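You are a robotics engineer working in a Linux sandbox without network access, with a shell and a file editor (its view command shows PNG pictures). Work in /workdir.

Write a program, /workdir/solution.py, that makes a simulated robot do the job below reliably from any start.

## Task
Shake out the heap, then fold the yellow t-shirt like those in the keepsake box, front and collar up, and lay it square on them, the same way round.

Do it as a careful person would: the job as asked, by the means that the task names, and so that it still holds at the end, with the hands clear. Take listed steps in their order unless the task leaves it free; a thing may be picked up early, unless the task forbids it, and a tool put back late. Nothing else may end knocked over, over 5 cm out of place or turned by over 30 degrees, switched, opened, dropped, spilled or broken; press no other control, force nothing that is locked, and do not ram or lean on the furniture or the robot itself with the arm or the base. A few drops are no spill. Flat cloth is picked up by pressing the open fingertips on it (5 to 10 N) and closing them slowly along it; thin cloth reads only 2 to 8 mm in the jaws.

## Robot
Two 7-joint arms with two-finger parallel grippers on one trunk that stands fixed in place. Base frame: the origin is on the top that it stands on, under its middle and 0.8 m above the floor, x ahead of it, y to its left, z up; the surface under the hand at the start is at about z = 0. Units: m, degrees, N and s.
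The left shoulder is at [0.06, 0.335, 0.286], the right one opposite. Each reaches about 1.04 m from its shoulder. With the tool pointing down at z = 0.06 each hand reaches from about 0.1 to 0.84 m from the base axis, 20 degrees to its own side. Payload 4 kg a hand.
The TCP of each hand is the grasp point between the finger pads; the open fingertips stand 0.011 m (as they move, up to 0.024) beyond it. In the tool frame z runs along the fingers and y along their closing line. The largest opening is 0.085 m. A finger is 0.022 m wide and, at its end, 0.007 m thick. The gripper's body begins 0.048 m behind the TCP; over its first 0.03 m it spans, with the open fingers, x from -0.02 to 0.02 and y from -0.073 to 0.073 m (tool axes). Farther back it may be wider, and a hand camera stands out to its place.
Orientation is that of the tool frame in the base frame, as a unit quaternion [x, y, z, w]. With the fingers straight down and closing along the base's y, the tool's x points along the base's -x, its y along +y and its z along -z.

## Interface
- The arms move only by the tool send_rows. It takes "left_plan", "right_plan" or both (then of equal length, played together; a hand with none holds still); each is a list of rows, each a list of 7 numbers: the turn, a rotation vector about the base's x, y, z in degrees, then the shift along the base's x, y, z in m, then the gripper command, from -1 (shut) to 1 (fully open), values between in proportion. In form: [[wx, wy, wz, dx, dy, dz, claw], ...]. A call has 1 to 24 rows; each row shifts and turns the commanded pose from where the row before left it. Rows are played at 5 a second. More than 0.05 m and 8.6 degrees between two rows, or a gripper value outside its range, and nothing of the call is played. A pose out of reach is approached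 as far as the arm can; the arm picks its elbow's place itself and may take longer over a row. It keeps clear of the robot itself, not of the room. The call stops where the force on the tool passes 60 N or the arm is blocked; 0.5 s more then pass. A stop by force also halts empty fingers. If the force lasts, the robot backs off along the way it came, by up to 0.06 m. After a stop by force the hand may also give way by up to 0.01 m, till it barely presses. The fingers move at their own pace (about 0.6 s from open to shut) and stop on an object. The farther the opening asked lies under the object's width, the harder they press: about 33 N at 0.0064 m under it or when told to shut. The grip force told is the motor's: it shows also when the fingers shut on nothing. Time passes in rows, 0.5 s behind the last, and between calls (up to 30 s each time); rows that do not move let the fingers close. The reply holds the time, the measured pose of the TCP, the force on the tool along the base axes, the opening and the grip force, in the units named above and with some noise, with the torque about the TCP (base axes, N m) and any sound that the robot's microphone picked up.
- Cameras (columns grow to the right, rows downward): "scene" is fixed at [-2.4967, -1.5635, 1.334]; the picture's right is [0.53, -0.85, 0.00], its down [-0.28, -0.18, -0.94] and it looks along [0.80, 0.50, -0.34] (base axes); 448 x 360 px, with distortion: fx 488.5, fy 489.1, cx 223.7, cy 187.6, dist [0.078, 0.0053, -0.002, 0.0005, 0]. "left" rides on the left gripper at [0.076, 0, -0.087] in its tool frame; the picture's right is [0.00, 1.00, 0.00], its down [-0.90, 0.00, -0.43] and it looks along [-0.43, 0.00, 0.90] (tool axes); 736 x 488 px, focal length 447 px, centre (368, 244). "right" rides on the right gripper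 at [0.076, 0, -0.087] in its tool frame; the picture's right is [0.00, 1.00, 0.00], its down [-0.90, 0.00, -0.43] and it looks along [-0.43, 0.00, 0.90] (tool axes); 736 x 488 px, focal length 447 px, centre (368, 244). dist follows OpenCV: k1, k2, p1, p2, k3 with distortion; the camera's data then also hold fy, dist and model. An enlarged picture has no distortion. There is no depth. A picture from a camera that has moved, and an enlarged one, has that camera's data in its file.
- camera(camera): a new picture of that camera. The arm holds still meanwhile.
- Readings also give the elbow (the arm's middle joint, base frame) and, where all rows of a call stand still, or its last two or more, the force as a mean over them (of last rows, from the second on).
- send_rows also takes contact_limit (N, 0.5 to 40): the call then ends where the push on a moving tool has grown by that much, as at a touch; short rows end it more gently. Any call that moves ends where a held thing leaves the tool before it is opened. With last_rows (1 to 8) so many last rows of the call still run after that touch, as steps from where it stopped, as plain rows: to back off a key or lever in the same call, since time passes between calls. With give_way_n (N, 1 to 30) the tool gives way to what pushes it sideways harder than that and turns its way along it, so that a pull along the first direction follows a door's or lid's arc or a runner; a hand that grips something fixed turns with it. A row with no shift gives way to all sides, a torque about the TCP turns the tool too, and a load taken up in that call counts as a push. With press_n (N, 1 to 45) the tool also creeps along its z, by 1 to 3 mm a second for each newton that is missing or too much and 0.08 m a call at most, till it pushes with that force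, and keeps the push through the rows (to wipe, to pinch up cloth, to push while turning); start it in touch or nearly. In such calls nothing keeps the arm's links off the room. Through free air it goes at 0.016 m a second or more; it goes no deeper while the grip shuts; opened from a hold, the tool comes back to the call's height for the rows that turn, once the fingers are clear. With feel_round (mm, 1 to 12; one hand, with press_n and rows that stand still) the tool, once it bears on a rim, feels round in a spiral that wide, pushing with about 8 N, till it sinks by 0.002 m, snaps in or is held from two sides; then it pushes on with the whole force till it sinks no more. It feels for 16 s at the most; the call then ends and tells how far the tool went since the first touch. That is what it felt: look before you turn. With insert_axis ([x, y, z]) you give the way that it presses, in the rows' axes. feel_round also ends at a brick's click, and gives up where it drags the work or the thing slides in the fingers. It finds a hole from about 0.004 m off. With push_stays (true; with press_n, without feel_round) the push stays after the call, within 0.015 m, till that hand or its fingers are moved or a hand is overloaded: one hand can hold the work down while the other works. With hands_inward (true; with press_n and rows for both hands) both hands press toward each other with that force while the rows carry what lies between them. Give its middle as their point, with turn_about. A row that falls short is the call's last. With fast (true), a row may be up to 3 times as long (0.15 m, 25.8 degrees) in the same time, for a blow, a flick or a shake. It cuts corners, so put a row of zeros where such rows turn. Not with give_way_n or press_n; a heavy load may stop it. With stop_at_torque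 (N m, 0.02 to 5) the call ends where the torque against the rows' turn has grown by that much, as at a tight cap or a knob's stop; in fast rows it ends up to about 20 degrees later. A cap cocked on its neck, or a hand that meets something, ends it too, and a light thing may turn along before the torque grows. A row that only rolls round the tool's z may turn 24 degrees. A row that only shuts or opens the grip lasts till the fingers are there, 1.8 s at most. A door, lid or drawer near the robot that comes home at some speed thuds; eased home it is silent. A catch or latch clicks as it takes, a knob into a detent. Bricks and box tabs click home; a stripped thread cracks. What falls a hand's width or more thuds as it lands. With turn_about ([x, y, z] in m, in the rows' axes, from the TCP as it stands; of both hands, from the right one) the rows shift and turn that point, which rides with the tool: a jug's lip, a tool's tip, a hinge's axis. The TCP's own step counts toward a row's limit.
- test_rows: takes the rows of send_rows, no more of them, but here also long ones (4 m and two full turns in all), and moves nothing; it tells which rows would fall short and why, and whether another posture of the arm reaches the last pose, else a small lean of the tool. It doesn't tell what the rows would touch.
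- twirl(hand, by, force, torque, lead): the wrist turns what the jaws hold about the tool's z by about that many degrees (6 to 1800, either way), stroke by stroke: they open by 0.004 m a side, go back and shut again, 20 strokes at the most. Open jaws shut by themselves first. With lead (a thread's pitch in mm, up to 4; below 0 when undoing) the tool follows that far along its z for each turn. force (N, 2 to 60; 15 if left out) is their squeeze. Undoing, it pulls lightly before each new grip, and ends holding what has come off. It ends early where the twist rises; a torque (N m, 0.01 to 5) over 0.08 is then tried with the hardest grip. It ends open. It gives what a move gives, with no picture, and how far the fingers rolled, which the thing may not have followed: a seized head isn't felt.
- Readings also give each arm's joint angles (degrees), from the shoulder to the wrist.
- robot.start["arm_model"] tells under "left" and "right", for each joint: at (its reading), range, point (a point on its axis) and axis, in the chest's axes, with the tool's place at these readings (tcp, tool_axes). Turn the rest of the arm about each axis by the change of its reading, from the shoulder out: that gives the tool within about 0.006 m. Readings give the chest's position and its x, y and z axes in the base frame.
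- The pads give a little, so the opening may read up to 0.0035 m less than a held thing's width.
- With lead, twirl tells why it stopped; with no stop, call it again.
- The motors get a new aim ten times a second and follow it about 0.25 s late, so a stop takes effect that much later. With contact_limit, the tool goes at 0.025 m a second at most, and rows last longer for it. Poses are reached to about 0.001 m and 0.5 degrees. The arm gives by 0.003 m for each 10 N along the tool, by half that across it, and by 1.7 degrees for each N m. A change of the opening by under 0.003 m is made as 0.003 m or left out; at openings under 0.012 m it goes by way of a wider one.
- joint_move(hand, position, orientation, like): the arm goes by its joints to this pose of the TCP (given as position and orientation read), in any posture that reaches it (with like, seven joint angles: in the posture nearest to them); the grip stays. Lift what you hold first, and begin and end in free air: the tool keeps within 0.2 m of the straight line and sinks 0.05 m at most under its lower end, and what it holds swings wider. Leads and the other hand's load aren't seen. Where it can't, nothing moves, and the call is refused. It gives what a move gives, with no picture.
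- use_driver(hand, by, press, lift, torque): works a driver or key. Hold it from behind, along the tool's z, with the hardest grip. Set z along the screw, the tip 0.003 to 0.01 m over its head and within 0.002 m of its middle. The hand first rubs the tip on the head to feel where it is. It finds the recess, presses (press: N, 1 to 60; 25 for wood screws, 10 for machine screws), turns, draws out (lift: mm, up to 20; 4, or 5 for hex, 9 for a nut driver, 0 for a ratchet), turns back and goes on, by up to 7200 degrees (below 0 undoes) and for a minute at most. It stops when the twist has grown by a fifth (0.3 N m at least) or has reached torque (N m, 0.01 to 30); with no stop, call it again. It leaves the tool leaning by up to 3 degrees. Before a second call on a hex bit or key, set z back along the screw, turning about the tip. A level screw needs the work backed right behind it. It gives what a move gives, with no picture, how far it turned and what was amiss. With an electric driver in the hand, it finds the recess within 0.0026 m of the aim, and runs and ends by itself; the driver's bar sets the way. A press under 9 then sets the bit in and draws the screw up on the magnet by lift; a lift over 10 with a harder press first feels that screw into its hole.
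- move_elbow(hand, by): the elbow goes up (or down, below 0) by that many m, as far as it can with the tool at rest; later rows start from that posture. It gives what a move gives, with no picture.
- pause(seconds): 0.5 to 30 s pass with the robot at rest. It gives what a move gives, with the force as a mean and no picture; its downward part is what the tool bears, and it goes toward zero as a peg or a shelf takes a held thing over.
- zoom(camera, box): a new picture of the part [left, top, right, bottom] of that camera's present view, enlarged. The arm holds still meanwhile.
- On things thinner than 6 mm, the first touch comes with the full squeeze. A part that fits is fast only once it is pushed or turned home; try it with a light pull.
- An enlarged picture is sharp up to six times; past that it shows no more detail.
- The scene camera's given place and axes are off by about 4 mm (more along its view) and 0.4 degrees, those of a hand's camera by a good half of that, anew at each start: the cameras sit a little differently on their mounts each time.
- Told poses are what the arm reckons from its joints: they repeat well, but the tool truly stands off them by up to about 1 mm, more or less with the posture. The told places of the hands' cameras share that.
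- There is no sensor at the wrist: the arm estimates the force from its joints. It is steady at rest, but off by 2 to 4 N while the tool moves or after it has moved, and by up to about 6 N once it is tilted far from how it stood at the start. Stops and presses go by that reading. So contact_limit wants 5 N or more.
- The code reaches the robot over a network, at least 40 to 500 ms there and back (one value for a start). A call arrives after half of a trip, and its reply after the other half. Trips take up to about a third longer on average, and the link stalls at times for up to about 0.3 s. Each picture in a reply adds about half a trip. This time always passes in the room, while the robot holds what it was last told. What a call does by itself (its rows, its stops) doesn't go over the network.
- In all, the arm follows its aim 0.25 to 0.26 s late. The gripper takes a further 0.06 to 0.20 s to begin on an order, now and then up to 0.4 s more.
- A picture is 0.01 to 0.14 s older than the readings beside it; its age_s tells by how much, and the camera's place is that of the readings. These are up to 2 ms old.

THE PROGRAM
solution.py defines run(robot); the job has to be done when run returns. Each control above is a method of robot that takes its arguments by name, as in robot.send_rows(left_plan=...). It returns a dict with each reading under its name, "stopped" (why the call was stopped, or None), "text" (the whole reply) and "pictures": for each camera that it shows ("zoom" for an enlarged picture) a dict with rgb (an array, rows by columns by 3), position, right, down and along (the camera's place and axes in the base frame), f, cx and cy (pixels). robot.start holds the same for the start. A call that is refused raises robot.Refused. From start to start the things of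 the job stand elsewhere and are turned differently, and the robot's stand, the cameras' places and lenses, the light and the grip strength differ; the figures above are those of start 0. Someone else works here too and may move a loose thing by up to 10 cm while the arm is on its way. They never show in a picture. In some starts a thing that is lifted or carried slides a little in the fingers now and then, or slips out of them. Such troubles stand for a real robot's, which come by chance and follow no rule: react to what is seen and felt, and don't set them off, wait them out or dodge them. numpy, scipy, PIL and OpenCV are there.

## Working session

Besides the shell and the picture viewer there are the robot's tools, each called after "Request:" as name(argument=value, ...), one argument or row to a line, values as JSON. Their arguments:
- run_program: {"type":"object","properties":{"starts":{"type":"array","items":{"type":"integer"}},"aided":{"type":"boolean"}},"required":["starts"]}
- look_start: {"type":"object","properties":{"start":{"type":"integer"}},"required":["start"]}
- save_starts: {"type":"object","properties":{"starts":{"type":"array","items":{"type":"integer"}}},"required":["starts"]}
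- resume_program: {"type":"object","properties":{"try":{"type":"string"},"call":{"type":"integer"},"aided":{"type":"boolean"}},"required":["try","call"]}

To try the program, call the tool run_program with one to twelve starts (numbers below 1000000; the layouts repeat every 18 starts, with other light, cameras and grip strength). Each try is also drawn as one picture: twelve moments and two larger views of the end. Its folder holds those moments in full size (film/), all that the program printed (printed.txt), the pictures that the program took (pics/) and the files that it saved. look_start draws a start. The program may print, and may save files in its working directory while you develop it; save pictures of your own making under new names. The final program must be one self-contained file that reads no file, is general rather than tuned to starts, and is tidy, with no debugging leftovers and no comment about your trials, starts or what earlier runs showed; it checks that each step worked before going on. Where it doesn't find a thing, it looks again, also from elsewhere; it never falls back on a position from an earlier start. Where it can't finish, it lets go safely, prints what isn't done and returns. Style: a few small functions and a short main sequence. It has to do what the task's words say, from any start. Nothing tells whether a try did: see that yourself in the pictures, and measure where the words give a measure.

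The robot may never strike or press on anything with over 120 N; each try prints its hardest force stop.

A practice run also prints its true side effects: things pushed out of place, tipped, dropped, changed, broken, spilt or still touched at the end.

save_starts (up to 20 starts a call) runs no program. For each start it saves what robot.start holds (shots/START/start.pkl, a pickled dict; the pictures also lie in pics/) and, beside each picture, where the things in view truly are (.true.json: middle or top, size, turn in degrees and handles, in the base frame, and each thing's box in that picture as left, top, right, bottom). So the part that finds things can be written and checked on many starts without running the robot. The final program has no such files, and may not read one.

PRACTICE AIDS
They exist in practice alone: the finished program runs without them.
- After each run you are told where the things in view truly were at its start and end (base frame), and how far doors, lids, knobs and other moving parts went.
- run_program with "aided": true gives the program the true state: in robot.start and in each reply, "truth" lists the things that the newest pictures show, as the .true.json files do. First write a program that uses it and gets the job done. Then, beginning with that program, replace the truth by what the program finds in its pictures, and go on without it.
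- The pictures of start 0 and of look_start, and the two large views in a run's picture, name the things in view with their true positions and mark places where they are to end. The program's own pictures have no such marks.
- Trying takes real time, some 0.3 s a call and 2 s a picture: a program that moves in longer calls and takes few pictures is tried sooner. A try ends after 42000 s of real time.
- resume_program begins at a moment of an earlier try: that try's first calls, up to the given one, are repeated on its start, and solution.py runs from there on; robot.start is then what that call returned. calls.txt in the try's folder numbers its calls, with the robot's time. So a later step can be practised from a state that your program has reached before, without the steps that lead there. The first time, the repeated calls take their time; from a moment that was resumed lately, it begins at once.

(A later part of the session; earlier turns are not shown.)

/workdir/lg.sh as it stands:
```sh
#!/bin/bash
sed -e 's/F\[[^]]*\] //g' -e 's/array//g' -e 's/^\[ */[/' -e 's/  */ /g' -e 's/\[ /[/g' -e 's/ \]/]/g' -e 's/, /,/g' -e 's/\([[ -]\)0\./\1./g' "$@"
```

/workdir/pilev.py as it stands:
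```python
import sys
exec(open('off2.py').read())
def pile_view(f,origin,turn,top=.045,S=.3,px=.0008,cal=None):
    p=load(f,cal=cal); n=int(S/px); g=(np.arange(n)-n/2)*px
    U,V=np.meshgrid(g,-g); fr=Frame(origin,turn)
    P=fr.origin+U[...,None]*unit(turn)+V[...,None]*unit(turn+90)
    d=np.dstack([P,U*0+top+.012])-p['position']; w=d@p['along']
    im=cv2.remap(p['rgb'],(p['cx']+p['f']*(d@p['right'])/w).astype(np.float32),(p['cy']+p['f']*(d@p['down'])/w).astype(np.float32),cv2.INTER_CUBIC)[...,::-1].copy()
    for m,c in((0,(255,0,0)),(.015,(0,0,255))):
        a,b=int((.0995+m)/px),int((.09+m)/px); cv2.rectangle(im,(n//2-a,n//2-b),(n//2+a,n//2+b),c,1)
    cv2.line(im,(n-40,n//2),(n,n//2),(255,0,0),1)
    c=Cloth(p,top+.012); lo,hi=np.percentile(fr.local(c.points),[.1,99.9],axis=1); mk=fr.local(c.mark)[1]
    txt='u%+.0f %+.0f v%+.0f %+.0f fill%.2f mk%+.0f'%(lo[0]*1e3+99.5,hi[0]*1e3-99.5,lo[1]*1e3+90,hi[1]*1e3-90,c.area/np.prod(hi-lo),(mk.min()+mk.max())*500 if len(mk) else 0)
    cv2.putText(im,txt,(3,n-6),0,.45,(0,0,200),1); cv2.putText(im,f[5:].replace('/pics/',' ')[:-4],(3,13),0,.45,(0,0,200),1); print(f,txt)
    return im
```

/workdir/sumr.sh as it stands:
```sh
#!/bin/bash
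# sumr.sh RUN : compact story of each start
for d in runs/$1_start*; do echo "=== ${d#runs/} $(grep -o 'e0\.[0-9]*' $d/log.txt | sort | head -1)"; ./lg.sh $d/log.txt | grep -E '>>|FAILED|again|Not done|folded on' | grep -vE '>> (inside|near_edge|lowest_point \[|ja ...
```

Request:
run_program(
  starts=[272,273,275,277,279,280,281,282,283,284,286,287],
)

```text
start 272: the program ran to its end; ended at 845 s after 312 calls; force stops 0; side effects: none; picture: runs/036_start272/film.png
truly, at the start (base frame, m): small yellow t-shirt middle [-0.03, -0.184, 0.023], its own corners (two of the hem, then the upper outer ends) [[-0.116, -0.215, 0.002], [-0.039, -0.264, 0.015], [0.036, -0.264, 0.011], [-0.078, -0.088, 0.001]], the middle of its top edge [0.08, -0.204, 0.015], 24% lying open
truly, at the end (base frame, m): small yellow t-shirt middle [-0.245, -0.027, 0.006], its own corners (two of the hem, then the upper outer ends) [[-0.119, 0.093, 0.001], [-0.269, 0.134, 0.002], [-0.47, -0.032, 0.014], [-0.083, -0.198, 0.001]], the middle of its top edge [-0.312, -0.185, 0.002], 87% lying open; sharpener crank middle [-0.5, 0.559, 0.122], turned to 0.0 degrees (shut 0.0, open 360.0); eyelet press lever middle [-0.543, 0.32, 0.13], turned to -0.0 degrees (shut 0.0, open 48.0); rubber stamp middle [-0.32, -0.51, 0.039], turned -90.0 degrees; pencil sharpener middle [-0.5, 0.5, 0.063], turned 90.0 degrees; hole punch lever middle [-0.588, -0.42, 0.114], turned to -0.0 degrees (shut 0.0, open 48.0); label printer print key middle [-0.384, -0.597, 0.029], slid to -0.0 (shut 0.0, open 0.003); booklet middle [-0.2, 0.36, 0.003], turned 83.0 degrees; booklet middle [-0.2, 0.36, 0.001], turned 94.0 degrees; label printer delete key middle [-0.438, -0.597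, 0.029], slid to -0.0 (shut 0.0, open 0.003); box tag middle [-0.2, 0.51, 0.001], turned 94.0 degrees; label printer r key middle [-0.411, -0.628, 0.029], slid to -0.0 (shut 0.0, open 0.003); staple strip middle [-0.36, 0.24, 0.003], turned -90.0 degrees; loan card middle [-0.18, -0.5, 0.001], turned 0.0 degrees; staple strip middle [-0.39, 0.24, 0.003], turned -90.0 degrees; label printer i key middle [-0.438, -0.628, 0.029], slid to -0.0 (shut 0.0, open 0.003)
truly, parts that move: embossing press lever turns from 0 (shut) to 48 (open) degrees: -0 at the start, -0 to -0 on the way, -0 at the end; hole punch lever turns from 0 (shut) to 48 (open) degrees: -0 at the start, -0 to -0 on the way, -0 at the end; booklet stapler lever turns from 0 (shut) to 48 (open) degrees: -0 at the start, -0 to -0 on the way, -0 at the end; eyelet press lever turns from 0 (shut) to 48 (open) degrees: -0 at the start, -0 to -0 on the way, -0 at the end; sharpener crank turns from 0 (shut) to 360 (open) degrees: 0 at the start, 0 to 0 on the way, 0 at the end; label printer print key slides from 0 (shut) to 3 (open) mm: -0 at the start, -0 to -0 on the way, -0 at the end; label printer delete key slides from 0 (shut) to 3 (open) mm: -0 at the start, -0 to -0 on the way, -0 at the end; label printer r key slides from 0 (shut) to 3 (open) mm: -0 at the start, -0 to -0 on the way, -0 at the end

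start 273: the program ran to its end; ended at 671 s after 275 calls; force stops 0; side effects: none; picture: runs/036_start273/film.png
truly, at the start (base frame, m): small yellow t-shirt middle [-0.009, -0.164, 0.023], its own corners (two of the hem, then the upper outer ends) [[-0.083, -0.218, 0.002], [0.005, -0.244, 0.015], [0.077, -0.223, 0.011], [-0.081, -0.085, 0.001]], the middle of its top edge [0.103, -0.153, 0.015], 24% lying open
truly, at the end (base frame, m): small yellow t-shirt middle [0.041, -0.522, 0.06], its own corners (two of the hem, then the upper outer ends) [[-0.028, -0.535, 0.046], [-0.001, -0.511, 0.062], [-0.007, -0.527, 0.064], [0.041, -0.531, 0.046]], the middle of its top edge [-0.068, -0.553, 0.046], 29% lying open; folded blue t-shirt middle [0.021, -0.526, 0.034], turned 91.0 degrees; folded pink t-shirt middle [0.025, -0.519, 0.014], turned 89.0 degrees; keepsake box middle [0.022, -0.52, 0.012], turned 90.0 degrees; embossing press lever middle [-0.576, -0.16, 0.118], turned to -0.0 degrees (shut 0.0, open 48.0); embossing press middle [-0.548, -0.16, 0.036], turned 90.0 degrees; lease middle [0.05, -0.83, 0.0], its own corners [[-0.055, -0.978, 0.0], [0.155, -0.979, 0.0], [0.155, -0.682, 0.0], [-0.055, -0.681, 0.0]], 100% lying open; loan card middle [-0.18, -0.5, 0.001], turned 0.0 degrees
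truly, parts that move: embossing press lever turns from 0 (shut) to 48 (open) degrees: -0 at the start, -0 to -0 on the way, -0 at the end; hole punch lever turns from 0 (shut) to 48 (open) degrees: -0 at the start, -0 to -0 on the way, -0 at the end; label printer print key slides from 0 (shut) to 3 (open) mm: -0 at the start, -0 to -0 on the way, -0 at the end; label printer delete key slides from 0 (shut) to 3 (open) mm: -0 at the start, -0 to -0 on the way, -0 at the end; label printer r key slides from 0 (shut) to 3 (open) mm: -0 at the start, -0 to -0 on the way, -0 at the end; label printer z key slides from 0 (shut) to 3 (open) mm: -0 at the start, -0 to -0 on the way, -0 at the end; label printer i key slides from 0 (shut) to 3 (open) mm: -0 at the start, -0 to -0 on the way, -0 at the end; label printer q key slides from 0 (shut) to 3 (open) mm: -0 at the start, -0 to -0 on the way, -0 at the end

start 275: the program ran to its end; ended at 896 s after 357 calls; force stops 0; side effects: none; picture: runs/036_start275/film.png
truly, at the start (base frame, m): small yellow t-shirt middle [0.103, 0.175, 0.023], its own corners (two of the hem, then the upper outer ends) [[0.186, 0.213, 0.002], [0.105, 0.256, 0.015], [0.03, 0.251, 0.011], [0.157, 0.083, 0.001]], the middle of its top edge [-0.009, 0.187, 0.015], 24% lying open; rubber stamp middle [0.42, 0.51, 0.039], turned 90.0 degrees; label printer print key middle [0.484, 0.597, 0.029], slid to -0.0 (shut 0.0, open 0.003); label printer delete key middle [0.538, 0.597, 0.029], slid to -0.0 (shut 0.0, open 0.003); loan card middle [0.28, 0.5, 0.001], turned -180.0 degrees; label printer r key middle [0.511, 0.628, 0.029], slid to -0.0 (shut 0.0, open 0.003); label printer z key middle [0.484, 0.65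, 0.029], slid to -0.0 (shut 0.0, open 0.003); label printer i key middle [0.538, 0.628, 0.029], slid to -0.0 (shut 0.0, open 0.003); label printer q key middle [0.511, 0.65, 0.029], slid to -0.0 (shut 0.0, open 0.003); label printer y key middle [0.484, 0.673, 0.029], slid to -0.0 (shut 0.0, open 0.003); hole punch lever middle [0.688, 0.42, 0.114], turned to -0.0 degrees (shut 0.0, open 48.0); ink pad middle [0.32, 0.63, 0.008], turned -90.0 degrees; label printer h key middle [0.538, 0.65, 0.029], slid to -0.0 (shut 0.0, open 0.003); label printer p key middle [0.511, 0.673, 0.029], slid to -0.0 (shut 0.0, open 0.003); embossing press lever middle [0.676, 0.16, 0.118], turned to -0.0 degrees (shut 0.0, open 48.0); tape lid middle [0.605, 0.634, 0.053], turned to -0.0 degrees (shut 0.0, open 105.0)
truly, at the end (base frame, m): small yellow t-shirt middle [0.073, 0.524, 0.059], its own corners (two of the hem, then the upper outer ends) [[0.146, 0.53, 0.046], [0.154, 0.51, 0.048], [0.084, 0.561, 0.061], [0.1, 0.51, 0.046]], the middle of its top edge [0.17, 0.515, 0.05], 27% lying open; folded blue t-shirt middle [0.083, 0.525, 0.034], turned -91.0 degrees; folded pink t-shirt middle [0.076, 0.518, 0.014], turned -93.0 degrees; keepsake box middle [0.078, 0.52, 0.012], turned -90.0 degrees; embossing press lever middle [0.676, 0.16, 0.118], turned to -0.0 degrees (shut 0.0, open 48.0); embossing press middle [0.648, 0.16, 0.036], turned -90.0 degrees; lease middle [0.05, 0.83, 0.0], its own corners [[0.155, 0.979, 0.0], [-0.055, 0.979, 0.0], [-0.055, 0.682, 0.0], [0.155, 0.682, 0.0]], 100% lying open; loan card middle [0.28, 0.5, 0.001], turned -180.0 degrees; booklet stapler lever middle [0.67, -0.08, 0.102], turned to -0.0 degrees (shut 0.0, open 48.0); ink pad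 middle [0.32, 0.63, 0.008], turned -90.0 degrees
truly, parts that move: label printer print key slides from 0 (shut) to 3 (open) mm: -0 at the start, -0 to -0 on the way, -0 at the end; label printer delete key slides from 0 (shut) to 3 (open) mm: -0 at the start, -0 to -0 on the way, -0 at the end; label printer r key slides from 0 (shut) to 3 (open) mm: -0 at the start, -0 to -0 on the way, -0 at the end; label printer z key slides from 0 (shut) to 3 (open) mm: -0 at the start, -0 to -0 on the way, -0 at the end; label printer i key slides from 0 (shut) to 3 (open) mm: -0 at the start, -0 to -0 on the way, -0 at the end; label printer q key slides from 0 (shut) to 3 (open) mm: -0 at the start, -0 to -0 on the way, -0 at the end; label printer y key slides from 0 (shut) to 3 (open) mm: -0 at the start, -0 to -0 on the way, -0 at the end; hole punch lever turns from 0 (shut) to 48 (open) degrees: -0 at the start, -0 to -0 on the way, -0 at the end

start 277: the program ran to its end; ended at 621 s after 256 calls; force stops 0; side effects: none; picture: runs/036_start277/film.png
truly, at the start (base frame, m): small yellow t-shirt middle [-0.018, -0.174, 0.023], its own corners (two of the hem, then the upper outer ends) [[-0.108, -0.187, 0.002], [-0.042, -0.251, 0.015], [0.031, -0.266, 0.011], [-0.046, -0.07, 0.001]], the middle of its top edge [0.087, -0.215, 0.015], 24% lying open
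truly, at the end (base frame, m): small yellow t-shirt middle [0.027, -0.525, 0.059], its own corners (two of the hem, then the upper outer ends) [[-0.053, -0.508, 0.048], [-0.042, -0.497, 0.053], [0.001, -0.529, 0.068], [0.019, -0.519, 0.046]], the middle of its top edge [-0.065, -0.54, 0.054], 27% lying open; folded blue t-shirt middle [0.018, -0.525, 0.034], turned 90.0 degrees; folded pink t-shirt middle [0.024, -0.518, 0.014], turned 88.0 degrees; keepsake box middle [0.022, -0.52, 0.012], turned 90.0 degrees; embossing press lever middle [-0.576, -0.16, 0.118], turned to -0.0 degrees (shut 0.0, open 48.0); embossing press middle [-0.548, -0.16, 0.036], turned 90.0 degrees; loan card middle [-0.18, -0.5, 0.001], turned 0.0 degrees; lease middle [0.05, -0.83, 0.0], its own corners [[-0.055, -0.978, 0.0], [0.155, -0.979, 0.0], [0.155, -0.682, 0.0], [-0.055, -0.681, 0.0]], 100% lying open
truly, parts that move: embossing press lever turns from 0 (shut) to 48 (open) degrees: -0 at the start, -0 to -0 on the way, -0 at the end; hole punch lever turns from 0 (shut) to 48 (open) degrees: -0 at the start, -0 to -0 on the way, -0 at the end; booklet stapler lever turns from 0 (shut) to 48 (open) degrees: -0 at the start, -0 to -0 on the way, -0 at the end; eyelet press lever turns from 0 (shut) to 48 (open) degrees: -0 at the start, -0 to -0 on the way, -0 at the end; label printer print key slides from 0 (shut) to 3 (open) mm: -0 at the start, -0 to -0 on the way, -0 at the end; label printer delete key slides from 0 (shut) to 3 (open) mm: -0 at the start, -0 to -0 on the way, -0 at the end; label printer r key slides from 0 (shut) to 3 (open) mm: -0 at the start, -0 to -0 on the way, -0 at the end; label printer z key slides from 0 (shut) to 3 (open) mm: -0 at the start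, -0 to -0 on the way, -0 at the end

start 279: the program ran to its end; ended at 810 s after 329 calls; force stops 0; side effects: none; picture: runs/036_start279/film.png
truly, at the start (base frame, m): small yellow t-shirt middle [0.08, 0.144, 0.023], its own corners (two of the hem, then the upper outer ends) [[0.162, 0.182, 0.002], [0.08, 0.224, 0.015], [0.006, 0.217, 0.011], [0.136, 0.052, 0.001]], the middle of its top edge [-0.033, 0.153, 0.015], 24% lying open; booklet stapler lever middle [0.62, -0.08, 0.102], turned to -0.0 degrees (shut 0.0, open 48.0); embossing press lever middle [0.626, 0.16, 0.118], turned to -0.0 degrees (shut 0.0, open 48.0); label printer print key middle [0.434, 0.597, 0.029], slid to -0.0 (shut 0.0, open 0.003); rubber stamp middle [0.37, 0.51, 0.039], turned 90.0 degrees; label printer z key middle [0.434, 0.65, 0.029], slid to -0.0 (shut 0.0, open 0.003); label printer r key middle [0.461, 0.628, 0.029], slid to -0.0 (shut 0.0, open 0.003); label printer delete key middle [0.488, 0.597, 0.029], slid to -0.0 (shut 0.0, open 0.003); label printer q key middle [0.461, 0.65, 0.029], slid to -0.0 (shut 0.0, open 0.003); label printer y key middle [0.434, 0.673, 0.029], slid to -0.0 (shut 0.0, open 0.003); label printer i key middle [0.488, 0.628, 0.029], slid to -0.0 (shut 0.0, open 0.003); label printer p key middle [0.461, 0.673, 0.029], slid to -0.0 (shut 0.0, open 0.003); label printer h key middle [0.488, 0.65, 0.029], slid to -0.0 (shut 0.0, open 0.003); tape lid middle [0.555, 0.634, 0.053], turned to -0.0 degrees (shut 0.0, open 105.0); label printer x key middle [0.434, 0.695, 0.029], slid to -0.0 (shut 0.0, open 0.003); booklet stapler middle [0.598, -0.08, 0.034], turned -90.0 degrees
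truly, at the end (base frame, m): small yellow t-shirt middle [0.284, 0.058, 0.007], its own corners (two of the hem, then the upper outer ends) [[0.121, -0.103, 0.002], [0.356, -0.142, 0.002], [0.506, 0.1, 0.026], [0.125, 0.18, 0.005]], the middle of its top edge [0.336, 0.172, 0.011], 82% lying open; rubber stamp middle [0.37, 0.51, 0.039], turned 90.0 degrees; sharpener crank middle [0.55, -0.559, 0.122], turned to 0.0 degrees (shut 0.0, open 360.0); eyelet press lever middle [0.593, -0.32, 0.13], turned to -0.0 degrees (shut 0.0, open 48.0); booklet middle [0.25, -0.36, 0.003], turned -97.0 degrees; booklet middle [0.25, -0.36, 0.001], turned -86.0 degrees; pencil sharpener middle [0.55, -0.5, 0.063], turned -90.0 degrees; box tag middle [0.25, -0.51, 0.001], turned -86.0 degrees; loan card middle [0.23, 0.5, 0.001], turned -180.0 degrees; shavings drawer middle [0.514, -0.5, 0.028], slid to 0.0 (shut 0.0, open 0.052); label printer print key middle [0.434, 0.597, 0.029], slid to -0.0 (shut 0.0, open 0.003); hole punch lever middle [0.638, 0.42, 0.114], turned to -0.0 degrees (shut 0.0, open 48.0); box tag middle [0.25, -0.585, 0.001], turned -95.0 degrees; label printer delete key middle [0.488, 0.597, 0.029], slid to -0.0 (shut 0.0, open 0.003); staple strip middle [0.41, -0.24, 0.003], turned 90.0 degrees; staple strip middle [0.44, -0.24, 0.003], turned 90.0 degrees
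truly, parts that move: booklet stapler lever turns from 0 (shut) to 48 (open) degrees: -0 at the start, -0 to -0 on the way, -0 at the end; embossing press lever turns from 0 (shut) to 48 (open) degrees: -0 at the start, -0 to -0 on the way, -0 at the end; label printer print key slides from 0 (shut) to 3 (open) mm: -0 at the start, -0 to -0 on the way, -0 at the end; label printer z key slides from 0 (shut) to 3 (open) mm: -0 at the start, -0 to -0 on the way, -0 at the end; label printer r key slides from 0 (shut) to 3 (open) mm: -0 at the start, -0 to -0 on the way, -0 at the end; label printer delete key slides from 0 (shut) to 3 (open) mm: -0 at the start, -0 to -0 on the way, -0 at the end; label printer q key slides from 0 (shut) to 3 (open) mm: -0 at the start, -0 to -0 on the way, -0 at the end; label printer y key slides from 0 (shut) to 3 (open) mm: -0 at the start, -0 to -0 on the way, -0 at the end

start 280: the program ran to its end; ended at 770 s after 279 calls; force stops 0; side effects: none; picture: runs/036_start280/film.png
truly, at the start (base frame, m): small yellow t-shirt middle [0.077, 0.162, 0.023], its own corners (two of the hem, then the upper outer ends) [[0.16, 0.2, 0.002], [0.079, 0.243, 0.015], [0.005, 0.238, 0.011], [0.131, 0.07, 0.001]], the middle of its top edge [-0.035, 0.174, 0.015], 24% lying open; booklet stapler lever middle [0.62, -0.03, 0.102], turned to -0.0 degrees (shut 0.0, open 48.0); rubber stamp middle [0.37, 0.56, 0.039], turned 90.0 degrees; hole punch lever middle [0.638, 0.47, 0.114], turned to -0.0 degrees (shut 0.0, open 48.0); staple strip middle [0.41, -0.19, 0.003], turned 90.0 degrees; staple strip middle [0.44, -0.19, 0.003], turned 90.0 degrees; booklet stapler middle [0.598, -0.03, 0.034], turned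 -90.0 degrees; embossing press lever middle [0.626, 0.21, 0.118], turned to -0.0 degrees (shut 0.0, open 48.0); label printer print key middle [0.434, 0.647, 0.029], slid to -0.0 (shut 0.0, open 0.003); loan card middle [0.23, 0.55, 0.001], turned -180.0 degrees; label printer delete key middle [0.488, 0.647, 0.029], slid to -0.0 (shut 0.0, open 0.003); hole punch middle [0.598, 0.47, 0.034], turned -90.0 degrees; eyelet press lever middle [0.593, -0.27, 0.13], turned to -0.0 degrees (shut 0.0, open 48.0); label printer r key middle [0.461, 0.678, 0.029], slid to -0.0 (shut 0.0, open 0.003); label printer i key middle [0.488, 0.678, 0.029], slid to -0.0 (shut 0.0, open 0.003); staple tray middle [0.658, -0.101, 0.022], slid to 0.0 (shut 0.0, open 0.048)
truly, at the end (base frame, m): small yellow t-shirt middle [0.021, 0.573, 0.059], its own corners (two of the hem, then the upper outer ends) [[0.114, 0.564, 0.046], [0.098, 0.556, 0.052], [0.033, 0.605, 0.07], [0.047, 0.574, 0.045]], the middle of its top edge [0.113, 0.578, 0.056], 24% lying open; folded blue t-shirt middle [0.037, 0.575, 0.034], turned -92.0 degrees; folded pink t-shirt middle [0.028, 0.569, 0.014], turned -94.0 degrees; keepsake box middle [0.028, 0.57, 0.012], turned -90.0 degrees; embossing press lever middle [0.626, 0.21, 0.118], turned to -0.0 degrees (shut 0.0, open 48.0); booklet stapler lever middle [0.62, -0.03, 0.102], turned to -0.0 degrees (shut 0.0, open 48.0); embossing press middle [0.598, 0.21, 0.036], turned -90.0 degrees; booklet stapler middle [0.598, -0.03, 0.034], turned -90.0 degrees; lease middle [0.0, 0.88, 0.0], its own corners [[0.105, 1.029, 0.0], [-0.105, 1.029, 0.0], [-0.105, 0.732, 0.0], [0.105, 0.732, 0.0]], 100% lying open; loan card middle [0.23, 0.55, 0.001], turned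 -180.0 degrees
truly, parts that move: booklet stapler lever turns from 0 (shut) to 48 (open) degrees: -0 at the start, -0 to -0 on the way, -0 at the end; hole punch lever turns from 0 (shut) to 48 (open) degrees: -0 at the start, -0 to -0 on the way, -0 at the end; embossing press lever turns from 0 (shut) to 48 (open) degrees: -0 at the start, -0 to -0 on the way, -0 at the end; label printer print key slides from 0 (shut) to 3 (open) mm: -0 at the start, -0 to -0 on the way, -0 at the end; label printer delete key slides from 0 (shut) to 3 (open) mm: -0 at the start, -0 to -0 on the way, -0 at the end; eyelet press lever turns from 0 (shut) to 48 (open) degrees: -0 at the start, -0 to -0 on the way, -0 at the end; label printer r key slides from 0 (shut) to 3 (open) mm: -0 at the start, -0 to -0 on the way, -0 at the end; label printer i key slides from 0 (shut) to 3 (open) mm: -0 at the start, -0 to -0 on the way, -0 at the end

start 281: the program ran to its end; ended at 649 s after 256 calls; force stops 0; side effects: none; picture: runs/036_start281/film.png
truly, at the start (base frame, m): small yellow t-shirt middle [-0.037, -0.163, 0.023], its own corners (two of the hem, then the upper outer ends) [[-0.114, -0.21, 0.002], [-0.029, -0.243, 0.015], [0.044, -0.229, 0.011], [-0.102, -0.078, 0.001]], the middle of its top edge [0.076, -0.16, 0.015], 24% lying open
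truly, at the end (base frame, m): small yellow t-shirt middle [0.03, -0.527, 0.06], its own corners (two of the hem, then the upper outer ends) [[-0.039, -0.529, 0.046], [-0.051, -0.493, 0.051], [0.014, -0.559, 0.065], [0.002, -0.524, 0.046]], the middle of its top edge [-0.068, -0.529, 0.046], 28% lying open; folded blue t-shirt middle [0.021, -0.526, 0.034], turned 91.0 degrees; folded pink t-shirt middle [0.025, -0.519, 0.014], turned 89.0 degrees; keepsake box middle [0.022, -0.52, 0.012], turned 90.0 degrees; embossing press lever middle [-0.576, -0.16, 0.118], turned to -0.0 degrees (shut 0.0, open 48.0); lease middle [0.05, -0.83, 0.0], its own corners [[-0.055, -0.978, 0.0], [0.155, -0.979, 0.0], [0.155, -0.682, 0.0], [-0.055, -0.681, 0.0]], 100% lying open; embossing press middle [-0.548, -0.16, 0.036], turned 90.0 degrees; loan card middle [-0.18, -0.5, 0.001], turned 0.0 degrees
truly, parts that move: embossing press lever turns from 0 (shut) to 48 (open) degrees: -0 at the start, -0 to -0 on the way, -0 at the end; hole punch lever turns from 0 (shut) to 48 (open) degrees: -0 at the start, -0 to -0 on the way, -0 at the end; label printer print key slides from 0 (shut) to 3 (open) mm: -0 at the start, -0 to -0 on the way, -0 at the end; label printer delete key slides from 0 (shut) to 3 (open) mm: -0 at the start, -0 to -0 on the way, -0 at the end; label printer r key slides from 0 (shut) to 3 (open) mm: -0 at the start, -0 to -0 on the way, -0 at the end; label printer z key slides from 0 (shut) to 3 (open) mm: -0 at the start, -0 to -0 on the way, -0 at the end; label printer i key slides from 0 (shut) to 3 (open) mm: -0 at the start, -0 to -0 on the way, -0 at the end; label printer q key slides from 0 (shut) to 3 (open) mm: -0 at the start, -0 to -0 on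 the way, -0 at the end

start 282: the program ran to its end; ended at 675 s after 277 calls; force stops 0; side effects: none; picture: runs/036_start282/film.png
truly, at the start (base frame, m): small yellow t-shirt middle [0.106, 0.168, 0.023], its own corners (two of the hem, then the upper outer ends) [[0.186, 0.211, 0.002], [0.102, 0.248, 0.015], [0.028, 0.237, 0.011], [0.168, 0.08, 0.001]], the middle of its top edge [-0.006, 0.171, 0.015], 24% lying open; label printer print key middle [0.484, 0.597, 0.029], slid to -0.0 (shut 0.0, open 0.003); label printer z key middle [0.484, 0.65, 0.029], slid to -0.0 (shut 0.0, open 0.003); label printer r key middle [0.511, 0.628, 0.029], slid to -0.0 (shut 0.0, open 0.003); label printer y key middle [0.484, 0.673, 0.029], slid to -0.0 (shut 0.0, open 0.003); label printer q key middle [0.511, 0.65, 0.029], slid to -0.0 (shut 0.0, open 0.003); label printer delete key middle [0.538, 0.597, 0.029], slid to -0.0 (shut 0.0, open 0.003); label printer i key middle [0.538, 0.628, 0.029], slid to -0.0 (shut 0.0, open 0.003); label printer p key middle [0.511, 0.673, 0.029], slid to -0.0 (shut 0.0, open 0.003); label printer x key middle [0.484, 0.695, 0.029], slid to -0.0 (shut 0.0, open 0.003); rubber stamp middle [0.42, 0.51, 0.039], turned 90.0 degrees; label printer h key middle [0.538, 0.65, 0.029], slid to -0.0 (shut 0.0, open 0.003); label printer o key middle [0.511, 0.695, 0.029], slid to -0.0 (shut 0.0, open 0.003); label printer g key middle [0.538, 0.673, 0.029], slid to -0.0 (shut 0.0, open 0.003); label printer w key middle [0.484, 0.718, 0.029], slid to -0.0 (shut 0.0, open 0.003); tape lid middle [0.605, 0.634, 0.053], turned to -0.0 degrees (shut 0.0, open 105.0)
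truly, at the end (base frame, m): small yellow t-shirt middle [0.074, 0.52, 0.06], its own corners (two of the hem, then the upper outer ends) [[0.156, 0.509, 0.048], [0.151, 0.493, 0.054], [0.075, 0.56, 0.067], [0.097, 0.518, 0.049]], the middle of its top edge [0.169, 0.517, 0.048], 26% lying open; folded blue t-shirt middle [0.082, 0.525, 0.034], turned -91.0 degrees; folded pink t-shirt middle [0.076, 0.518, 0.014], turned -93.0 degrees; keepsake box middle [0.078, 0.52, 0.012], turned -90.0 degrees; embossing press lever middle [0.676, 0.16, 0.118], turned to -0.0 degrees (shut 0.0, open 48.0); embossing press middle [0.648, 0.16, 0.036], turned -90.0 degrees; loan card middle [0.28, 0.5, 0.001], turned -180.0 degrees; lease middle [0.05, 0.83, 0.0], its own corners [[0.155, 0.979, 0.0], [-0.055, 0.979, 0.0], [-0.055, 0.682, 0.0], [0.155, 0.682, 0.0]], 100% lying open; booklet stapler lever middle [0.67, -0.08, 0.102], turned to -0.0 degrees (shut 0.0, open 48.0)
truly, parts that move: label printer print key slides from 0 (shut) to 3 (open) mm: -0 at the start, -0 to -0 on the way, -0 at the end; label printer z key slides from 0 (shut) to 3 (open) mm: -0 at the start, -0 to -0 on the way, -0 at the end; label printer r key slides from 0 (shut) to 3 (open) mm: -0 at the start, -0 to -0 on the way, -0 at the end; label printer y key slides from 0 (shut) to 3 (open) mm: -0 at the start, -0 to -0 on the way, -0 at the end; label printer q key slides from 0 (shut) to 3 (open) mm: -0 at the start, -0 to -0 on the way, -0 at the end; label printer delete key slides from 0 (shut) to 3 (open) mm: -0 at the start, -0 to -0 on the way, -0 at the end; label printer i key slides from 0 (shut) to 3 (open) mm: -0 at the start, -0 to -0 on the way, -0 at the end; label printer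 p key slides from 0 (shut) to 3 (open) mm: -0 at the start, -0 to -0 on the way, -0 at the end

start 283: the program ran to its end; ended at 695 s after 279 calls; force stops 0; side effects: none; picture: runs/036_start283/film.png
truly, at the start (base frame, m): small yellow t-shirt middle [0.124, 0.188, 0.023], its own corners (two of the hem, then the upper outer ends) [[0.198, 0.241, 0.002], [0.11, 0.268, 0.015], [0.038, 0.247, 0.011], [0.196, 0.109, 0.001]], the middle of its top edge [0.012, 0.177, 0.015], 24% lying open; rubber stamp middle [0.42, 0.51, 0.039], turned 90.0 degrees; label printer print key middle [0.484, 0.597, 0.029], slid to -0.0 (shut 0.0, open 0.003); loan card middle [0.28, 0.5, 0.001], turned -180.0 degrees; label printer delete key middle [0.538, 0.597, 0.029], slid to -0.0 (shut 0.0, open 0.003); booklet stapler lever middle [0.67, -0.08, 0.102], turned to -0.0 degrees (shut 0.0, open 48.0); label printer r key middle [0.511, 0.628, 0.029], slid to -0.0 (shut 0.0, open 0.003); label printer z key middle [0.484, 0.651, 0.029], slid to -0.0 (shut 0.0, open 0.003); ink pad middle [0.32, 0.63, 0.008], turned -90.0 degrees; label printer q key middle [0.511, 0.651, 0.029], slid to -0.0 (shut 0.0, open 0.003); label printer i key middle [0.538, 0.628, 0.029], slid to -0.0 (shut 0.0, open 0.003); label printer y key middle [0.484, 0.673, 0.029], slid to -0.0 (shut 0.0, open 0.003); staple strip middle [0.46, -0.24, 0.003], turned 90.0 degrees; embossing press lever middle [0.676, 0.16, 0.118], turned to -0.0 degrees (shut 0.0, open 48.0); label printer h key middle [0.538, 0.651, 0.029], slid to -0.0 (shut 0.0, open 0.003); hole punch lever middle [0.688, 0.42, 0.114], turned to -0.0 degrees (shut 0.0, open 48.0)
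truly, at the end (base frame, m): small yellow t-shirt middle [0.071, 0.527, 0.059], its own corners (two of the hem, then the upper outer ends) [[0.141, 0.523, 0.046], [0.157, 0.497, 0.046], [0.072, 0.562, 0.068], [0.106, 0.518, 0.046]], the middle of its top edge [0.173, 0.516, 0.066], 28% lying open; folded blue t-shirt middle [0.084, 0.524, 0.034], turned -91.0 degrees; folded pink t-shirt middle [0.078, 0.517, 0.014], turned -93.0 degrees; keepsake box middle [0.078, 0.52, 0.012], turned -90.0 degrees; embossing press lever middle [0.676, 0.16, 0.118], turned to -0.0 degrees (shut 0.0, open 48.0); embossing press middle [0.647, 0.16, 0.036], turned -90.0 degrees; loan card middle [0.28, 0.5, 0.001], turned -180.0 degrees; lease middle [0.05, 0.83, 0.0], its own corners [[0.155, 0.979, 0.0], [-0.055, 0.978, 0.0], [-0.055, 0.681, 0.0], [0.155, 0.682, 0.0]], 100% lying open; booklet stapler lever middle [0.67, -0.08, 0.102], turned to -0.0 degrees (shut 0.0, open 48.0)
truly, parts that move: label printer print key slides from 0 (shut) to 3 (open) mm: -0 at the start, -0 to -0 on the way, -0 at the end; label printer delete key slides from 0 (shut) to 3 (open) mm: -0 at the start, -0 to -0 on the way, -0 at the end; booklet stapler lever turns from 0 (shut) to 48 (open) degrees: -0 at the start, -0 to -0 on the way, -0 at the end; label printer r key slides from 0 (shut) to 3 (open) mm: -0 at the start, -0 to -0 on the way, -0 at the end; label printer z key slides from 0 (shut) to 3 (open) mm: -0 at the start, -0 to -0 on the way, -0 at the end; label printer q key slides from 0 (shut) to 3 (open) mm: -0 at the start, -0 to -0 on the way, -0 at the end; label printer i key slides from 0 (shut) to 3 (open) mm: -0 at the start, -0 to -0 on the way, -0 at the end; label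 printer y key slides from 0 (shut) to 3 (open) mm: -0 at the start, -0 to -0 on the way, -0 at the end

start 284: the program ran to its end; ended at 752 s after 256 calls; force stops 0; side effects: none; picture: runs/036_start284/film.png
truly, at the start (base frame, m): small yellow t-shirt middle [0.054, -0.177, 0.023], its own corners (two of the hem, then the upper outer ends) [[-0.032, -0.209, 0.002], [0.046, -0.257, 0.015], [0.121, -0.257, 0.011], [0.006, -0.081, 0.001]], the middle of its top edge [0.165, -0.196, 0.015], 24% lying open
truly, at the end (base frame, m): small yellow t-shirt middle [0.03, -0.577, 0.059], its own corners (two of the hem, then the upper outer ends) [[-0.034, -0.581, 0.046], [-0.037, -0.555, 0.046], [0.024, -0.601, 0.07], [-0.018, -0.578, 0.045]], the middle of its top edge [-0.069, -0.571, 0.046], 28% lying open; folded blue t-shirt middle [0.021, -0.576, 0.034], turned 91.0 degrees; folded pink t-shirt middle [0.025, -0.569, 0.014], turned 89.0 degrees; keepsake box middle [0.022, -0.57, 0.012], turned 90.0 degrees; embossing press lever middle [-0.576, -0.21, 0.118], turned to -0.0 degrees (shut 0.0, open 48.0); lease middle [0.05, -0.88, 0.0], its own corners [[-0.055, -1.029, 0.0], [0.155, -1.029, 0.0], [0.155, -0.732, 0.0], [-0.055, -0.732, 0.0]], 100% lying open; loan card middle [-0.18, -0.55, 0.001], turned 0.0 degrees; booklet stapler lever middle [-0.57, 0.03, 0.102], turned to -0.0 degrees (shut 0.0, open 48.0); embossing press middle [-0.548, -0.21, 0.036], turned 90.0 degrees; ink pad middle [-0.22, -0.68, 0.008], turned 90.0 degrees
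truly, parts that move: embossing press lever turns from 0 (shut) to 48 (open) degrees: -0 at the start, -0 to -0 on the way, -0 at the end; hole punch lever turns from 0 (shut) to 48 (open) degrees: -0 at the start, -0 to -0 on the way, -0 at the end; label printer print key slides from 0 (shut) to 3 (open) mm: -0 at the start, -0 to -0 on the way, -0 at the end; label printer delete key slides from 0 (shut) to 3 (open) mm: -0 at the start, -0 to -0 on the way, -0 at the end; label printer r key slides from 0 (shut) to 3 (open) mm: -0 at the start, -0 to -0 on the way, -0 at the end; label printer z key slides from 0 (shut) to 3 (open) mm: -0 at the start, -0 to -0 on the way, -0 at the end; label printer i key slides from 0 (shut) to 3 (open) mm: -0 at the start, -0 to -0 on the way, -0 at the end; label printer q key slides from 0 (shut) to 3 (open) mm: -0 at the start, -0 to -0 on the way, -0 at the end

start 286: the program ran to its end; ended at 629 s after 251 calls; force stops 0; side effects: none; picture: runs/036_start286/film.png
truly, at the start (base frame, m): small yellow t-shirt middle [0.14, 0.136, 0.023], its own corners (two of the hem, then the upper outer ends) [[0.231, 0.124, 0.002], [0.185, 0.203, 0.015], [0.118, 0.238, 0.011], [0.139, 0.028, 0.001]], the middle of its top edge [0.051, 0.204, 0.015], 24% lying open; rubber stamp middle [0.42, 0.51, 0.039], turned 90.0 degrees; label printer print key middle [0.484, 0.597, 0.029], slid to -0.0 (shut 0.0, open 0.003); hole punch lever middle [0.688, 0.42, 0.114], turned to -0.0 degrees (shut 0.0, open 48.0); label printer delete key middle [0.538, 0.597, 0.029], slid to -0.0 (shut 0.0, open 0.003); embossing press lever middle [0.676, 0.16, 0.118], turned to -0.0 degrees (shut 0.0, open 48.0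); label printer r key middle [0.511, 0.628, 0.029], slid to -0.0 (shut 0.0, open 0.003); booklet stapler lever middle [0.67, -0.08, 0.102], turned to -0.0 degrees (shut 0.0, open 48.0); label printer z key middle [0.484, 0.65, 0.029], slid to -0.0 (shut 0.0, open 0.003); label printer i key middle [0.538, 0.628, 0.029], slid to -0.0 (shut 0.0, open 0.003); loan card middle [0.28, 0.5, 0.001], turned -180.0 degrees; label printer q key middle [0.511, 0.65, 0.029], slid to -0.0 (shut 0.0, open 0.003); tape lid middle [0.605, 0.634, 0.053], turned to -0.0 degrees (shut 0.0, open 105.0); label printer y key middle [0.484, 0.673, 0.029], slid to -0.0 (shut 0.0, open 0.003); label printer h key middle [0.538, 0.65, 0.029], slid to -0.0 (shut 0.0, open 0.003); label printer p key middle [0.511, 0.673, 0.029], slid to -0.0 (shut 0.0, open 0.003)
truly, at the end (base frame, m): small yellow t-shirt middle [0.072, 0.523, 0.06], its own corners (two of the hem, then the upper outer ends) [[0.152, 0.518, 0.046], [0.145, 0.485, 0.046], [0.074, 0.555, 0.074], [0.091, 0.532, 0.046]], the middle of its top edge [0.169, 0.516, 0.063], 26% lying open; folded blue t-shirt middle [0.081, 0.525, 0.034], turned -90.0 degrees; folded pink t-shirt middle [0.076, 0.518, 0.014], turned -93.0 degrees; keepsake box middle [0.078, 0.52, 0.012], turned -90.0 degrees; embossing press lever middle [0.676, 0.16, 0.118], turned to -0.0 degrees (shut 0.0, open 48.0); embossing press middle [0.648, 0.16, 0.036], turned -90.0 degrees; lease middle [0.05, 0.83, 0.0], its own corners [[0.155, 0.979, 0.0], [-0.055, 0.979, 0.0], [-0.055, 0.682, 0.0], [0.155, 0.682, 0.0]], 100% lying open; loan card middle [0.28, 0.5, 0.001], turned -180.0 degrees; booklet stapler lever middle [0.67, -0.08, 0.102], turned to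 -0.0 degrees (shut 0.0, open 48.0)
truly, parts that move: label printer print key slides from 0 (shut) to 3 (open) mm: -0 at the start, -0 to -0 on the way, -0 at the end; hole punch lever turns from 0 (shut) to 48 (open) degrees: -0 at the start, -0 to -0 on the way, -0 at the end; label printer delete key slides from 0 (shut) to 3 (open) mm: -0 at the start, -0 to -0 on the way, -0 at the end; embossing press lever turns from 0 (shut) to 48 (open) degrees: -0 at the start, -0 to -0 on the way, -0 at the end; label printer r key slides from 0 (shut) to 3 (open) mm: -0 at the start, -0 to -0 on the way, -0 at the end; booklet stapler lever turns from 0 (shut) to 48 (open) degrees: -0 at the start, -0 to -0 on the way, -0 at the end; label printer z key slides from 0 (shut) to 3 (open) mm: -0 at the start, -0 to -0 on the way, -0 at the end; label printer i key slides from 0 (shut) to 3 (open) mm: -0 at the start, -0 to -0 on the way, -0 at the end

start 287: the program ran to its end; ended at 627 s after 252 calls; force stops 0; side effects: none; picture: runs/036_start287/film.png
truly, at the start (base frame, m): small yellow t-shirt middle [0.126, 0.149, 0.023], its own corners (two of the hem, then the upper outer ends) [[0.215, 0.133, 0.002], [0.174, 0.214, 0.015], [0.109, 0.252, 0.011], [0.118, 0.042, 0.001]], the middle of its top edge [0.04, 0.222, 0.015], 24% lying open; rubber stamp middle [0.42, 0.51, 0.039], turned 90.0 degrees; label printer print key middle [0.484, 0.597, 0.029], slid to -0.0 (shut 0.0, open 0.003); label printer delete key middle [0.538, 0.597, 0.029], slid to -0.0 (shut 0.0, open 0.003); label printer r key middle [0.511, 0.628, 0.029], slid to -0.0 (shut 0.0, open 0.003); label printer z key middle [0.484, 0.651, 0.029], slid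 to -0.0 (shut 0.0, open 0.003); label printer i key middle [0.538, 0.628, 0.029], slid to -0.0 (shut 0.0, open 0.003); label printer q key middle [0.511, 0.651, 0.029], slid to -0.0 (shut 0.0, open 0.003); label printer y key middle [0.484, 0.673, 0.029], slid to -0.0 (shut 0.0, open 0.003); loan card middle [0.28, 0.5, 0.001], turned -180.0 degrees; label printer h key middle [0.538, 0.651, 0.029], slid to -0.0 (shut 0.0, open 0.003); label printer p key middle [0.511, 0.673, 0.029], slid to -0.0 (shut 0.0, open 0.003); hole punch lever middle [0.688, 0.42, 0.114], turned to -0.0 degrees (shut 0.0, open 48.0); tape lid middle [0.605, 0.634, 0.053], turned to -0.0 degrees (shut 0.0, open 105.0); label printer x key middle [0.484, 0.696, 0.029], slid to -0.0 (shut 0.0, open 0.003); label printer g key middle [0.538, 0.673, 0.029], slid to -0.0 (shut 0.0, open 0.003)
truly, at the end (base frame, m): small yellow t-shirt middle [0.074, 0.523, 0.06], its own corners (two of the hem, then the upper outer ends) [[0.161, 0.525, 0.046], [0.145, 0.511, 0.046], [0.086, 0.562, 0.069], [0.105, 0.528, 0.046]], the middle of its top edge [0.172, 0.528, 0.062], 25% lying open; folded blue t-shirt middle [0.085, 0.526, 0.034], turned -93.0 degrees; folded pink t-shirt middle [0.077, 0.519, 0.014], turned -94.0 degrees; keepsake box middle [0.078, 0.52, 0.012], turned -90.0 degrees; embossing press lever middle [0.676, 0.16, 0.118], turned to -0.0 degrees (shut 0.0, open 48.0); embossing press middle [0.647, 0.16, 0.036], turned -90.0 degrees; lease middle [0.05, 0.83, 0.0], its own corners [[0.155, 0.979, 0.0], [-0.055, 0.978, 0.0], [-0.055, 0.681, 0.0], [0.155, 0.682, 0.0]], 100% lying open; loan card middle [0.28, 0.5, 0.001], turned -180.0 degrees; booklet stapler lever middle [0.67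, -0.08, 0.102], turned to -0.0 degrees (shut 0.0, open 48.0)
truly, parts that move: label printer print key slides from 0 (shut) to 3 (open) mm: -0 at the start, -0 to -0 on the way, -0 at the end; label printer delete key slides from 0 (shut) to 3 (open) mm: -0 at the start, -0 to -0 on the way, -0 at the end; label printer r key slides from 0 (shut) to 3 (open) mm: -0 at the start, -0 to -0 on the way, -0 at the end; label printer z key slides from 0 (shut) to 3 (open) mm: -0 at the start, -0 to -0 on the way, -0 at the end; label printer i key slides from 0 (shut) to 3 (open) mm: -0 at the start, -0 to -0 on the way, -0 at the end; label printer q key slides from 0 (shut) to 3 (open) mm: -0 at the start, -0 to -0 on the way, -0 at the end; label printer y key slides from 0 (shut) to 3 (open) mm: -0 at the start, -0 to -0 on the way, -0 at the end; label printer h key slides from 0 (shut) to 3 (open) mm: -0 at the start, -0 to -0 on the way, -0 at the end
```

```bash
cd /workdir; ./sumr.sh 036 | sed 's/pile \[[^]]*\]//g; s/flat_body \[[^]]*\]/FLAT/g; s/flat_body None/notflat/g; s/hem \[[^]]*\]/hem/g; s/roughness [.0-9]*//g; s/\[\.[0-9.,]*\] //g' | cut -c1-600; python3 lays.py '036*' | cut -c1-110
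```

```text
=== 036_start272 e0.29
span .265 span .368 hem hem notflat FORCED flip outermost {1: ([.342,0.218]),-1: ([.329,-.141])} span .369 hem hem notflat outermost {1: ([.37,0.25]),-1: ([.342,-.148])} span .376 hem hem notflat outermost {1: ([.368,0.247]),-1: ([.358,-.142])} hem hem FLAT  side_fold (np.float64(0.14018032803039193),np.float64(-.007981663868897121)) FORCED respread outermost {1: ([.318,0.357]),-1: ([.311,-.02])} hem None Trying again,because the hem did not come to lie open span .326 span .365 hem hem None notflat Trying again,because the shirt would not lie flat Not done: the yellow t-shirt is not neatly fol
=== 036_start273 e0.25
span .245 span .387 hem hem FLAT FORCED flip outermost {1: ([.385,0.215]),-1: ([.36 ,-.143])} span .380 hem hem notflat outermost {1: ([.397,0.211]),-1: ([.381,-.11])} span .378 hem hem FLAT  side_fold (np.float64(0.1405691323882198),np.float64(-.008817633595377818)) FORCED respread outermost {1: ([.324,0.349]),-1: ([.327,-.025])} hem hem FLAT  side_fold (np.float64(0.1476029771773377),np.float64(-.011482093864255489)) fault it is not square on the pile The yellow t-shirt lies folded on the pile. 
=== 036_start275 e0.23
span .247 span .387 hem hem FLAT FORCED flip outermost {1: ([.371,0.255]),-1: ([.414,-.157])} span .395 hem hem notflat outermost {1: ([.433,0.201]),-1: ([.419,-.153])} SHORT span:687 ['right hand out of reach,approached as far as the arm can: row 1'] span .349 hem hem notflat outermost {1: ([.424,0.176]),-1: ([.377,-.14])} hem hem notflat outermost {1: ([.361,0.196]),-1: ([.396,-.13])} hem hem FLAT  side_fold (np.float64(0.13726519292856407),np.float64(-.009936439566799172)) FORCED respread outermost {1: ([.387,0.256]),-1: ([.325,-.145])} Trying again,because the shirt would not lie flat span
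=== 036_start277 e0.25
span .274 span .391 hem SHORT hover:178 ["left hand out of reach,approached as far as the arm can: row 11 (row 11: the arm would meet the robot's body; short by .007 m and .0 hem FLAT FORCED flip outermost {1: ([.337,0.247]),-1: ([.381,-.13])} span .373 hem hem notflat outermost {1: ([.361,0.239]),-1: ([.307,-.143])} span .393 hem hem FLAT  side_fold (np.float64(0.14225189957093556),np.float64(-.008613674621730006)) FORCED respread outermost {1: ([.322,0.349]),-1: ([.308,-.029])} hem hem FLAT  side_fold (np.float64(0.13677313276887793),np.float64(-.007984735048598899)) fault it is not square o
=== 036_start279 e0.21
span .241 span .382 hem hem FLAT FORCED flip outermost {1: ([.363,0.234]),-1: ([.371,-.15])} span .397 hem hem notflat outermost {1: ([.398,0.207]),-1: ([.372,-.159])} SHORT span:687 ['right hand out of reach,approached as far as the arm can: row 1'] span .397 hem hem FLAT  side_fold (np.float64(0.1393361029008144),np.float64(-.008239688826972017)) FORCED respread outermost {1: ([.354,0.25]),-1: ([.388,-.128])} hem hem notflat outermost {1: ([.37 ,0.242]),-1: ([.391,-.136])} hem hem notflat outermost {1: ([.363,0.235]),-1: ([.384,-.128])} Trying again,because the shirt would not lie flat span 
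=== 036_start280 e0.29
span .237 span .377 hem hem notflat FORCED flip outermost {1: ([.366,0.254]),-1: ([.405,-.13])} span .420 hem hem notflat outermost {1: ([.427,0.22]),-1: ([.383,-.132])} SHORT span:687 ['right hand out of reach,approached as far as the arm can: row 1'] span .386 hem hem notflat outermost {1: ([.418,0.215]),-1: ([.372,-.165])} hem hem FLAT  side_fold (np.float64(0.1396017486446236),np.float64(-.006924221073052135)) FORCED respread outermost {1: ([.342,0.251]),-1: ([.34 ,-.139])} hem hem FLAT  side_fold (np.float64(0.1355990937638791),np.float64(-.009021060599834683)) fault it is not the shape o
=== 036_start281 e0.26
span .251 span .372 hem hem FLAT FORCED flip outermost {1: ([.332,0.239]),-1: ([.385,-.112])} span .371 hem hem notflat outermost {1: ([.361,0.21]),-1: ([.383,-.121])} span .380 hem hem FLAT  side_fold (np.float64(0.14374983050200277),np.float64(-.007689053078895801)) FORCED respread outermost {1: ([.326,0.353]),-1: ([.335,-.029])} hem hem FLAT  side_fold (np.float64(0.14456788356678),np.float64(-.008925953863121765))  fault None The yellow t-shirt lies folded on the pile. 
=== 036_start282 e0.25
span .241 span .396 hem hem FLAT FORCED flip outermost {1: ([.369,0.233]),-1: ([.414,-.142])} span .386 hem hem notflat outermost {1: ([.429,0.216]),-1: ([.389,-.14])} SHORT span:687 ['right hand out of reach,approached as far as the arm can: row 1'] span .387 hem hem notflat outermost {1: ([.428,0.19]),-1: ([.394,-.156])} hem hem FLAT  side_fold (np.float64(0.13982525063835832),np.float64(-.009253109784843703)) FORCED respread outermost {1: ([.346,0.255]),-1: ([.351,-.13])} hem hem FLAT  side_fold (np.float64(0.1396278159360737),np.float64(-.008072419437791831)) fault it is not the shape of t
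=== 036_start283 e0.22
span .238 span .366 hem hem notflat FORCED flip outermost {1: ([.358,0.242]),-1: ([.357,-.17])} SHORT span:687 ['right hand out of reach,approached as far as the arm can: row 1'] span .418 hem hem notflat outermost {1: ([.407,0.211]),-1: ([.35 ,-.162])} span .378 hem hem FLAT  side_fold (np.float64(0.14228655934977438),np.float64(-.008262752697058586)) FORCED respread outermost {1: ([.397,0.248]),-1: ([.387,-.125])} hem hem notflat outermost {1: ([.388,0.235]),-1: ([.38 ,-.125])} hem hem FLAT  side_fold (np.float64(0.1436531648627861),np.float64(-.008684444250925506))  fault None The yellow t-
=== 036_start284 e0.23
span .254 span .369 hem hem FLAT FORCED flip outermost {1: ([.344,0.226]),-1: ([.317,-.127])} span .387 hem hem notflat outermost {1: ([.379,0.201]),-1: ([.338,-.157])} span .365 hem hem FLAT  side_fold (np.float64(0.14069473549716896),np.float64(-.0061816964650552135)) FORCED respread outermost {1: ([.33 ,0.346]),-1: ([.293,-.029])} hem hem FLAT  side_fold (np.float64(0.14052193889618098),np.float64(-.008132066926357203))  fault None The yellow t-shirt lies folded on the pile. 
=== 036_start286 e0.17
span .280 span .350 hem hem notflat FORCED flip outermost {1: ([.401,0.189]),-1: ([.379,-.141])} span .379 hem hem None notflat outermost {1: ([.405,0.239]),-1: ([.381,-.122])} span .383 hem hem FLAT  side_fold (np.float64(0.13675358052943803),np.float64(-.009604072321091263)) FORCED respread outermost {1: ([.366,0.24]),-1: ([.381,-.133])} hem hem FLAT  side_fold (np.float64(0.1425354323772017),np.float64(-.005172709819386435))  fault None The yellow t-shirt lies folded on the pile. 
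=== 036_start287 e0.24
span .286 span .343 hem hem notflat FORCED flip outermost {1: ([.435,0.174]),-1: ([.41,-.12])} span .418 hem hem notflat outermost {1: ([.348,0.216]),-1: ([.377,-.096])} SHORT span:687 ['right hand out of reach,approached as far as the arm can: row 1'] span .385 hem hem FLAT  side_fold (np.float64(0.1351842704798275),np.float64(-.013946602967920437)) FORCED respread outermost {1: ([.382,0.248]),-1: ([.37 ,-.126])} hem hem FLAT  side_fold (np.float64(0.13659641204791628),np.float64(-.008862025789709165)) fault it is not square on the pile The yellow t-shirt lies folded on the pile. 
runs/036_start273/pics/323_right.png u-21 -1 v-1 -10 fill0.90 mk-3
    +v [77, 79, 80, 76] -v [-88, -89, -91] rough 0.06 it is not square on the pile
runs/036_start275/pics/410_left.png u-0 +5 v+2 +0 fill0.89 mk-5
    +v [75, 92, 87, 82] -v [-82, -85, -88] rough 0.07 None
runs/036_start277/pics/302_right.png u-24 -3 v+3 +2 fill0.90 mk+0
    +v [71, 83, 92, 90] -v [-82, -85, -88] rough 0.35 it is not square on the pile
runs/036_start280/pics/330_left.png u-0 -2 v+8 -16 fill0.93 mk+3
    +v [68, 71, 74, 71] -v [-76, -79, -84] rough 0.07 it is not the shape of the others
runs/036_start281/pics/302_right.png u-3 -0 v+4 +10 fill0.89 mk+2
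    +v [71, 87, 97, 99] -v [-84, -85, -87] rough 0.04 None
runs/036_start282/pics/324_left.png u+0 +1 v+4 -16 fill0.93 mk+1
    +v [64, 68, 73, 74] -v [-83, -84, -85] rough 0.07 it is not the shape of the others
runs/036_start283/pics/327_left.png u-1 +8 v+2 -2 fill0.91 mk-3
    +v [87, 87, 88, 83] -v [-86, -83, -84] rough 0.08 None
runs/036_start284/pics/305_right.png u-7 +1 v+5 -5 fill0.92 mk+0
    +v [76, 83, 85, 82] -v [-84, -82, -83] rough 0.06 None
runs/036_start286/pics/298_left.png u-1 -0 v-1 -8 fill0.90 mk-5
    +v [68, 78, 82, 75] -v [-81, -88, -90] rough 0.05 None
runs/036_start287/pics/298_left.png u+1 +11 v+7 -20 fill0.91 mk+1
    +v [65, 67, 69, 70] -v [-74, -80, -84] rough 0.07 it is not square on the pile
```

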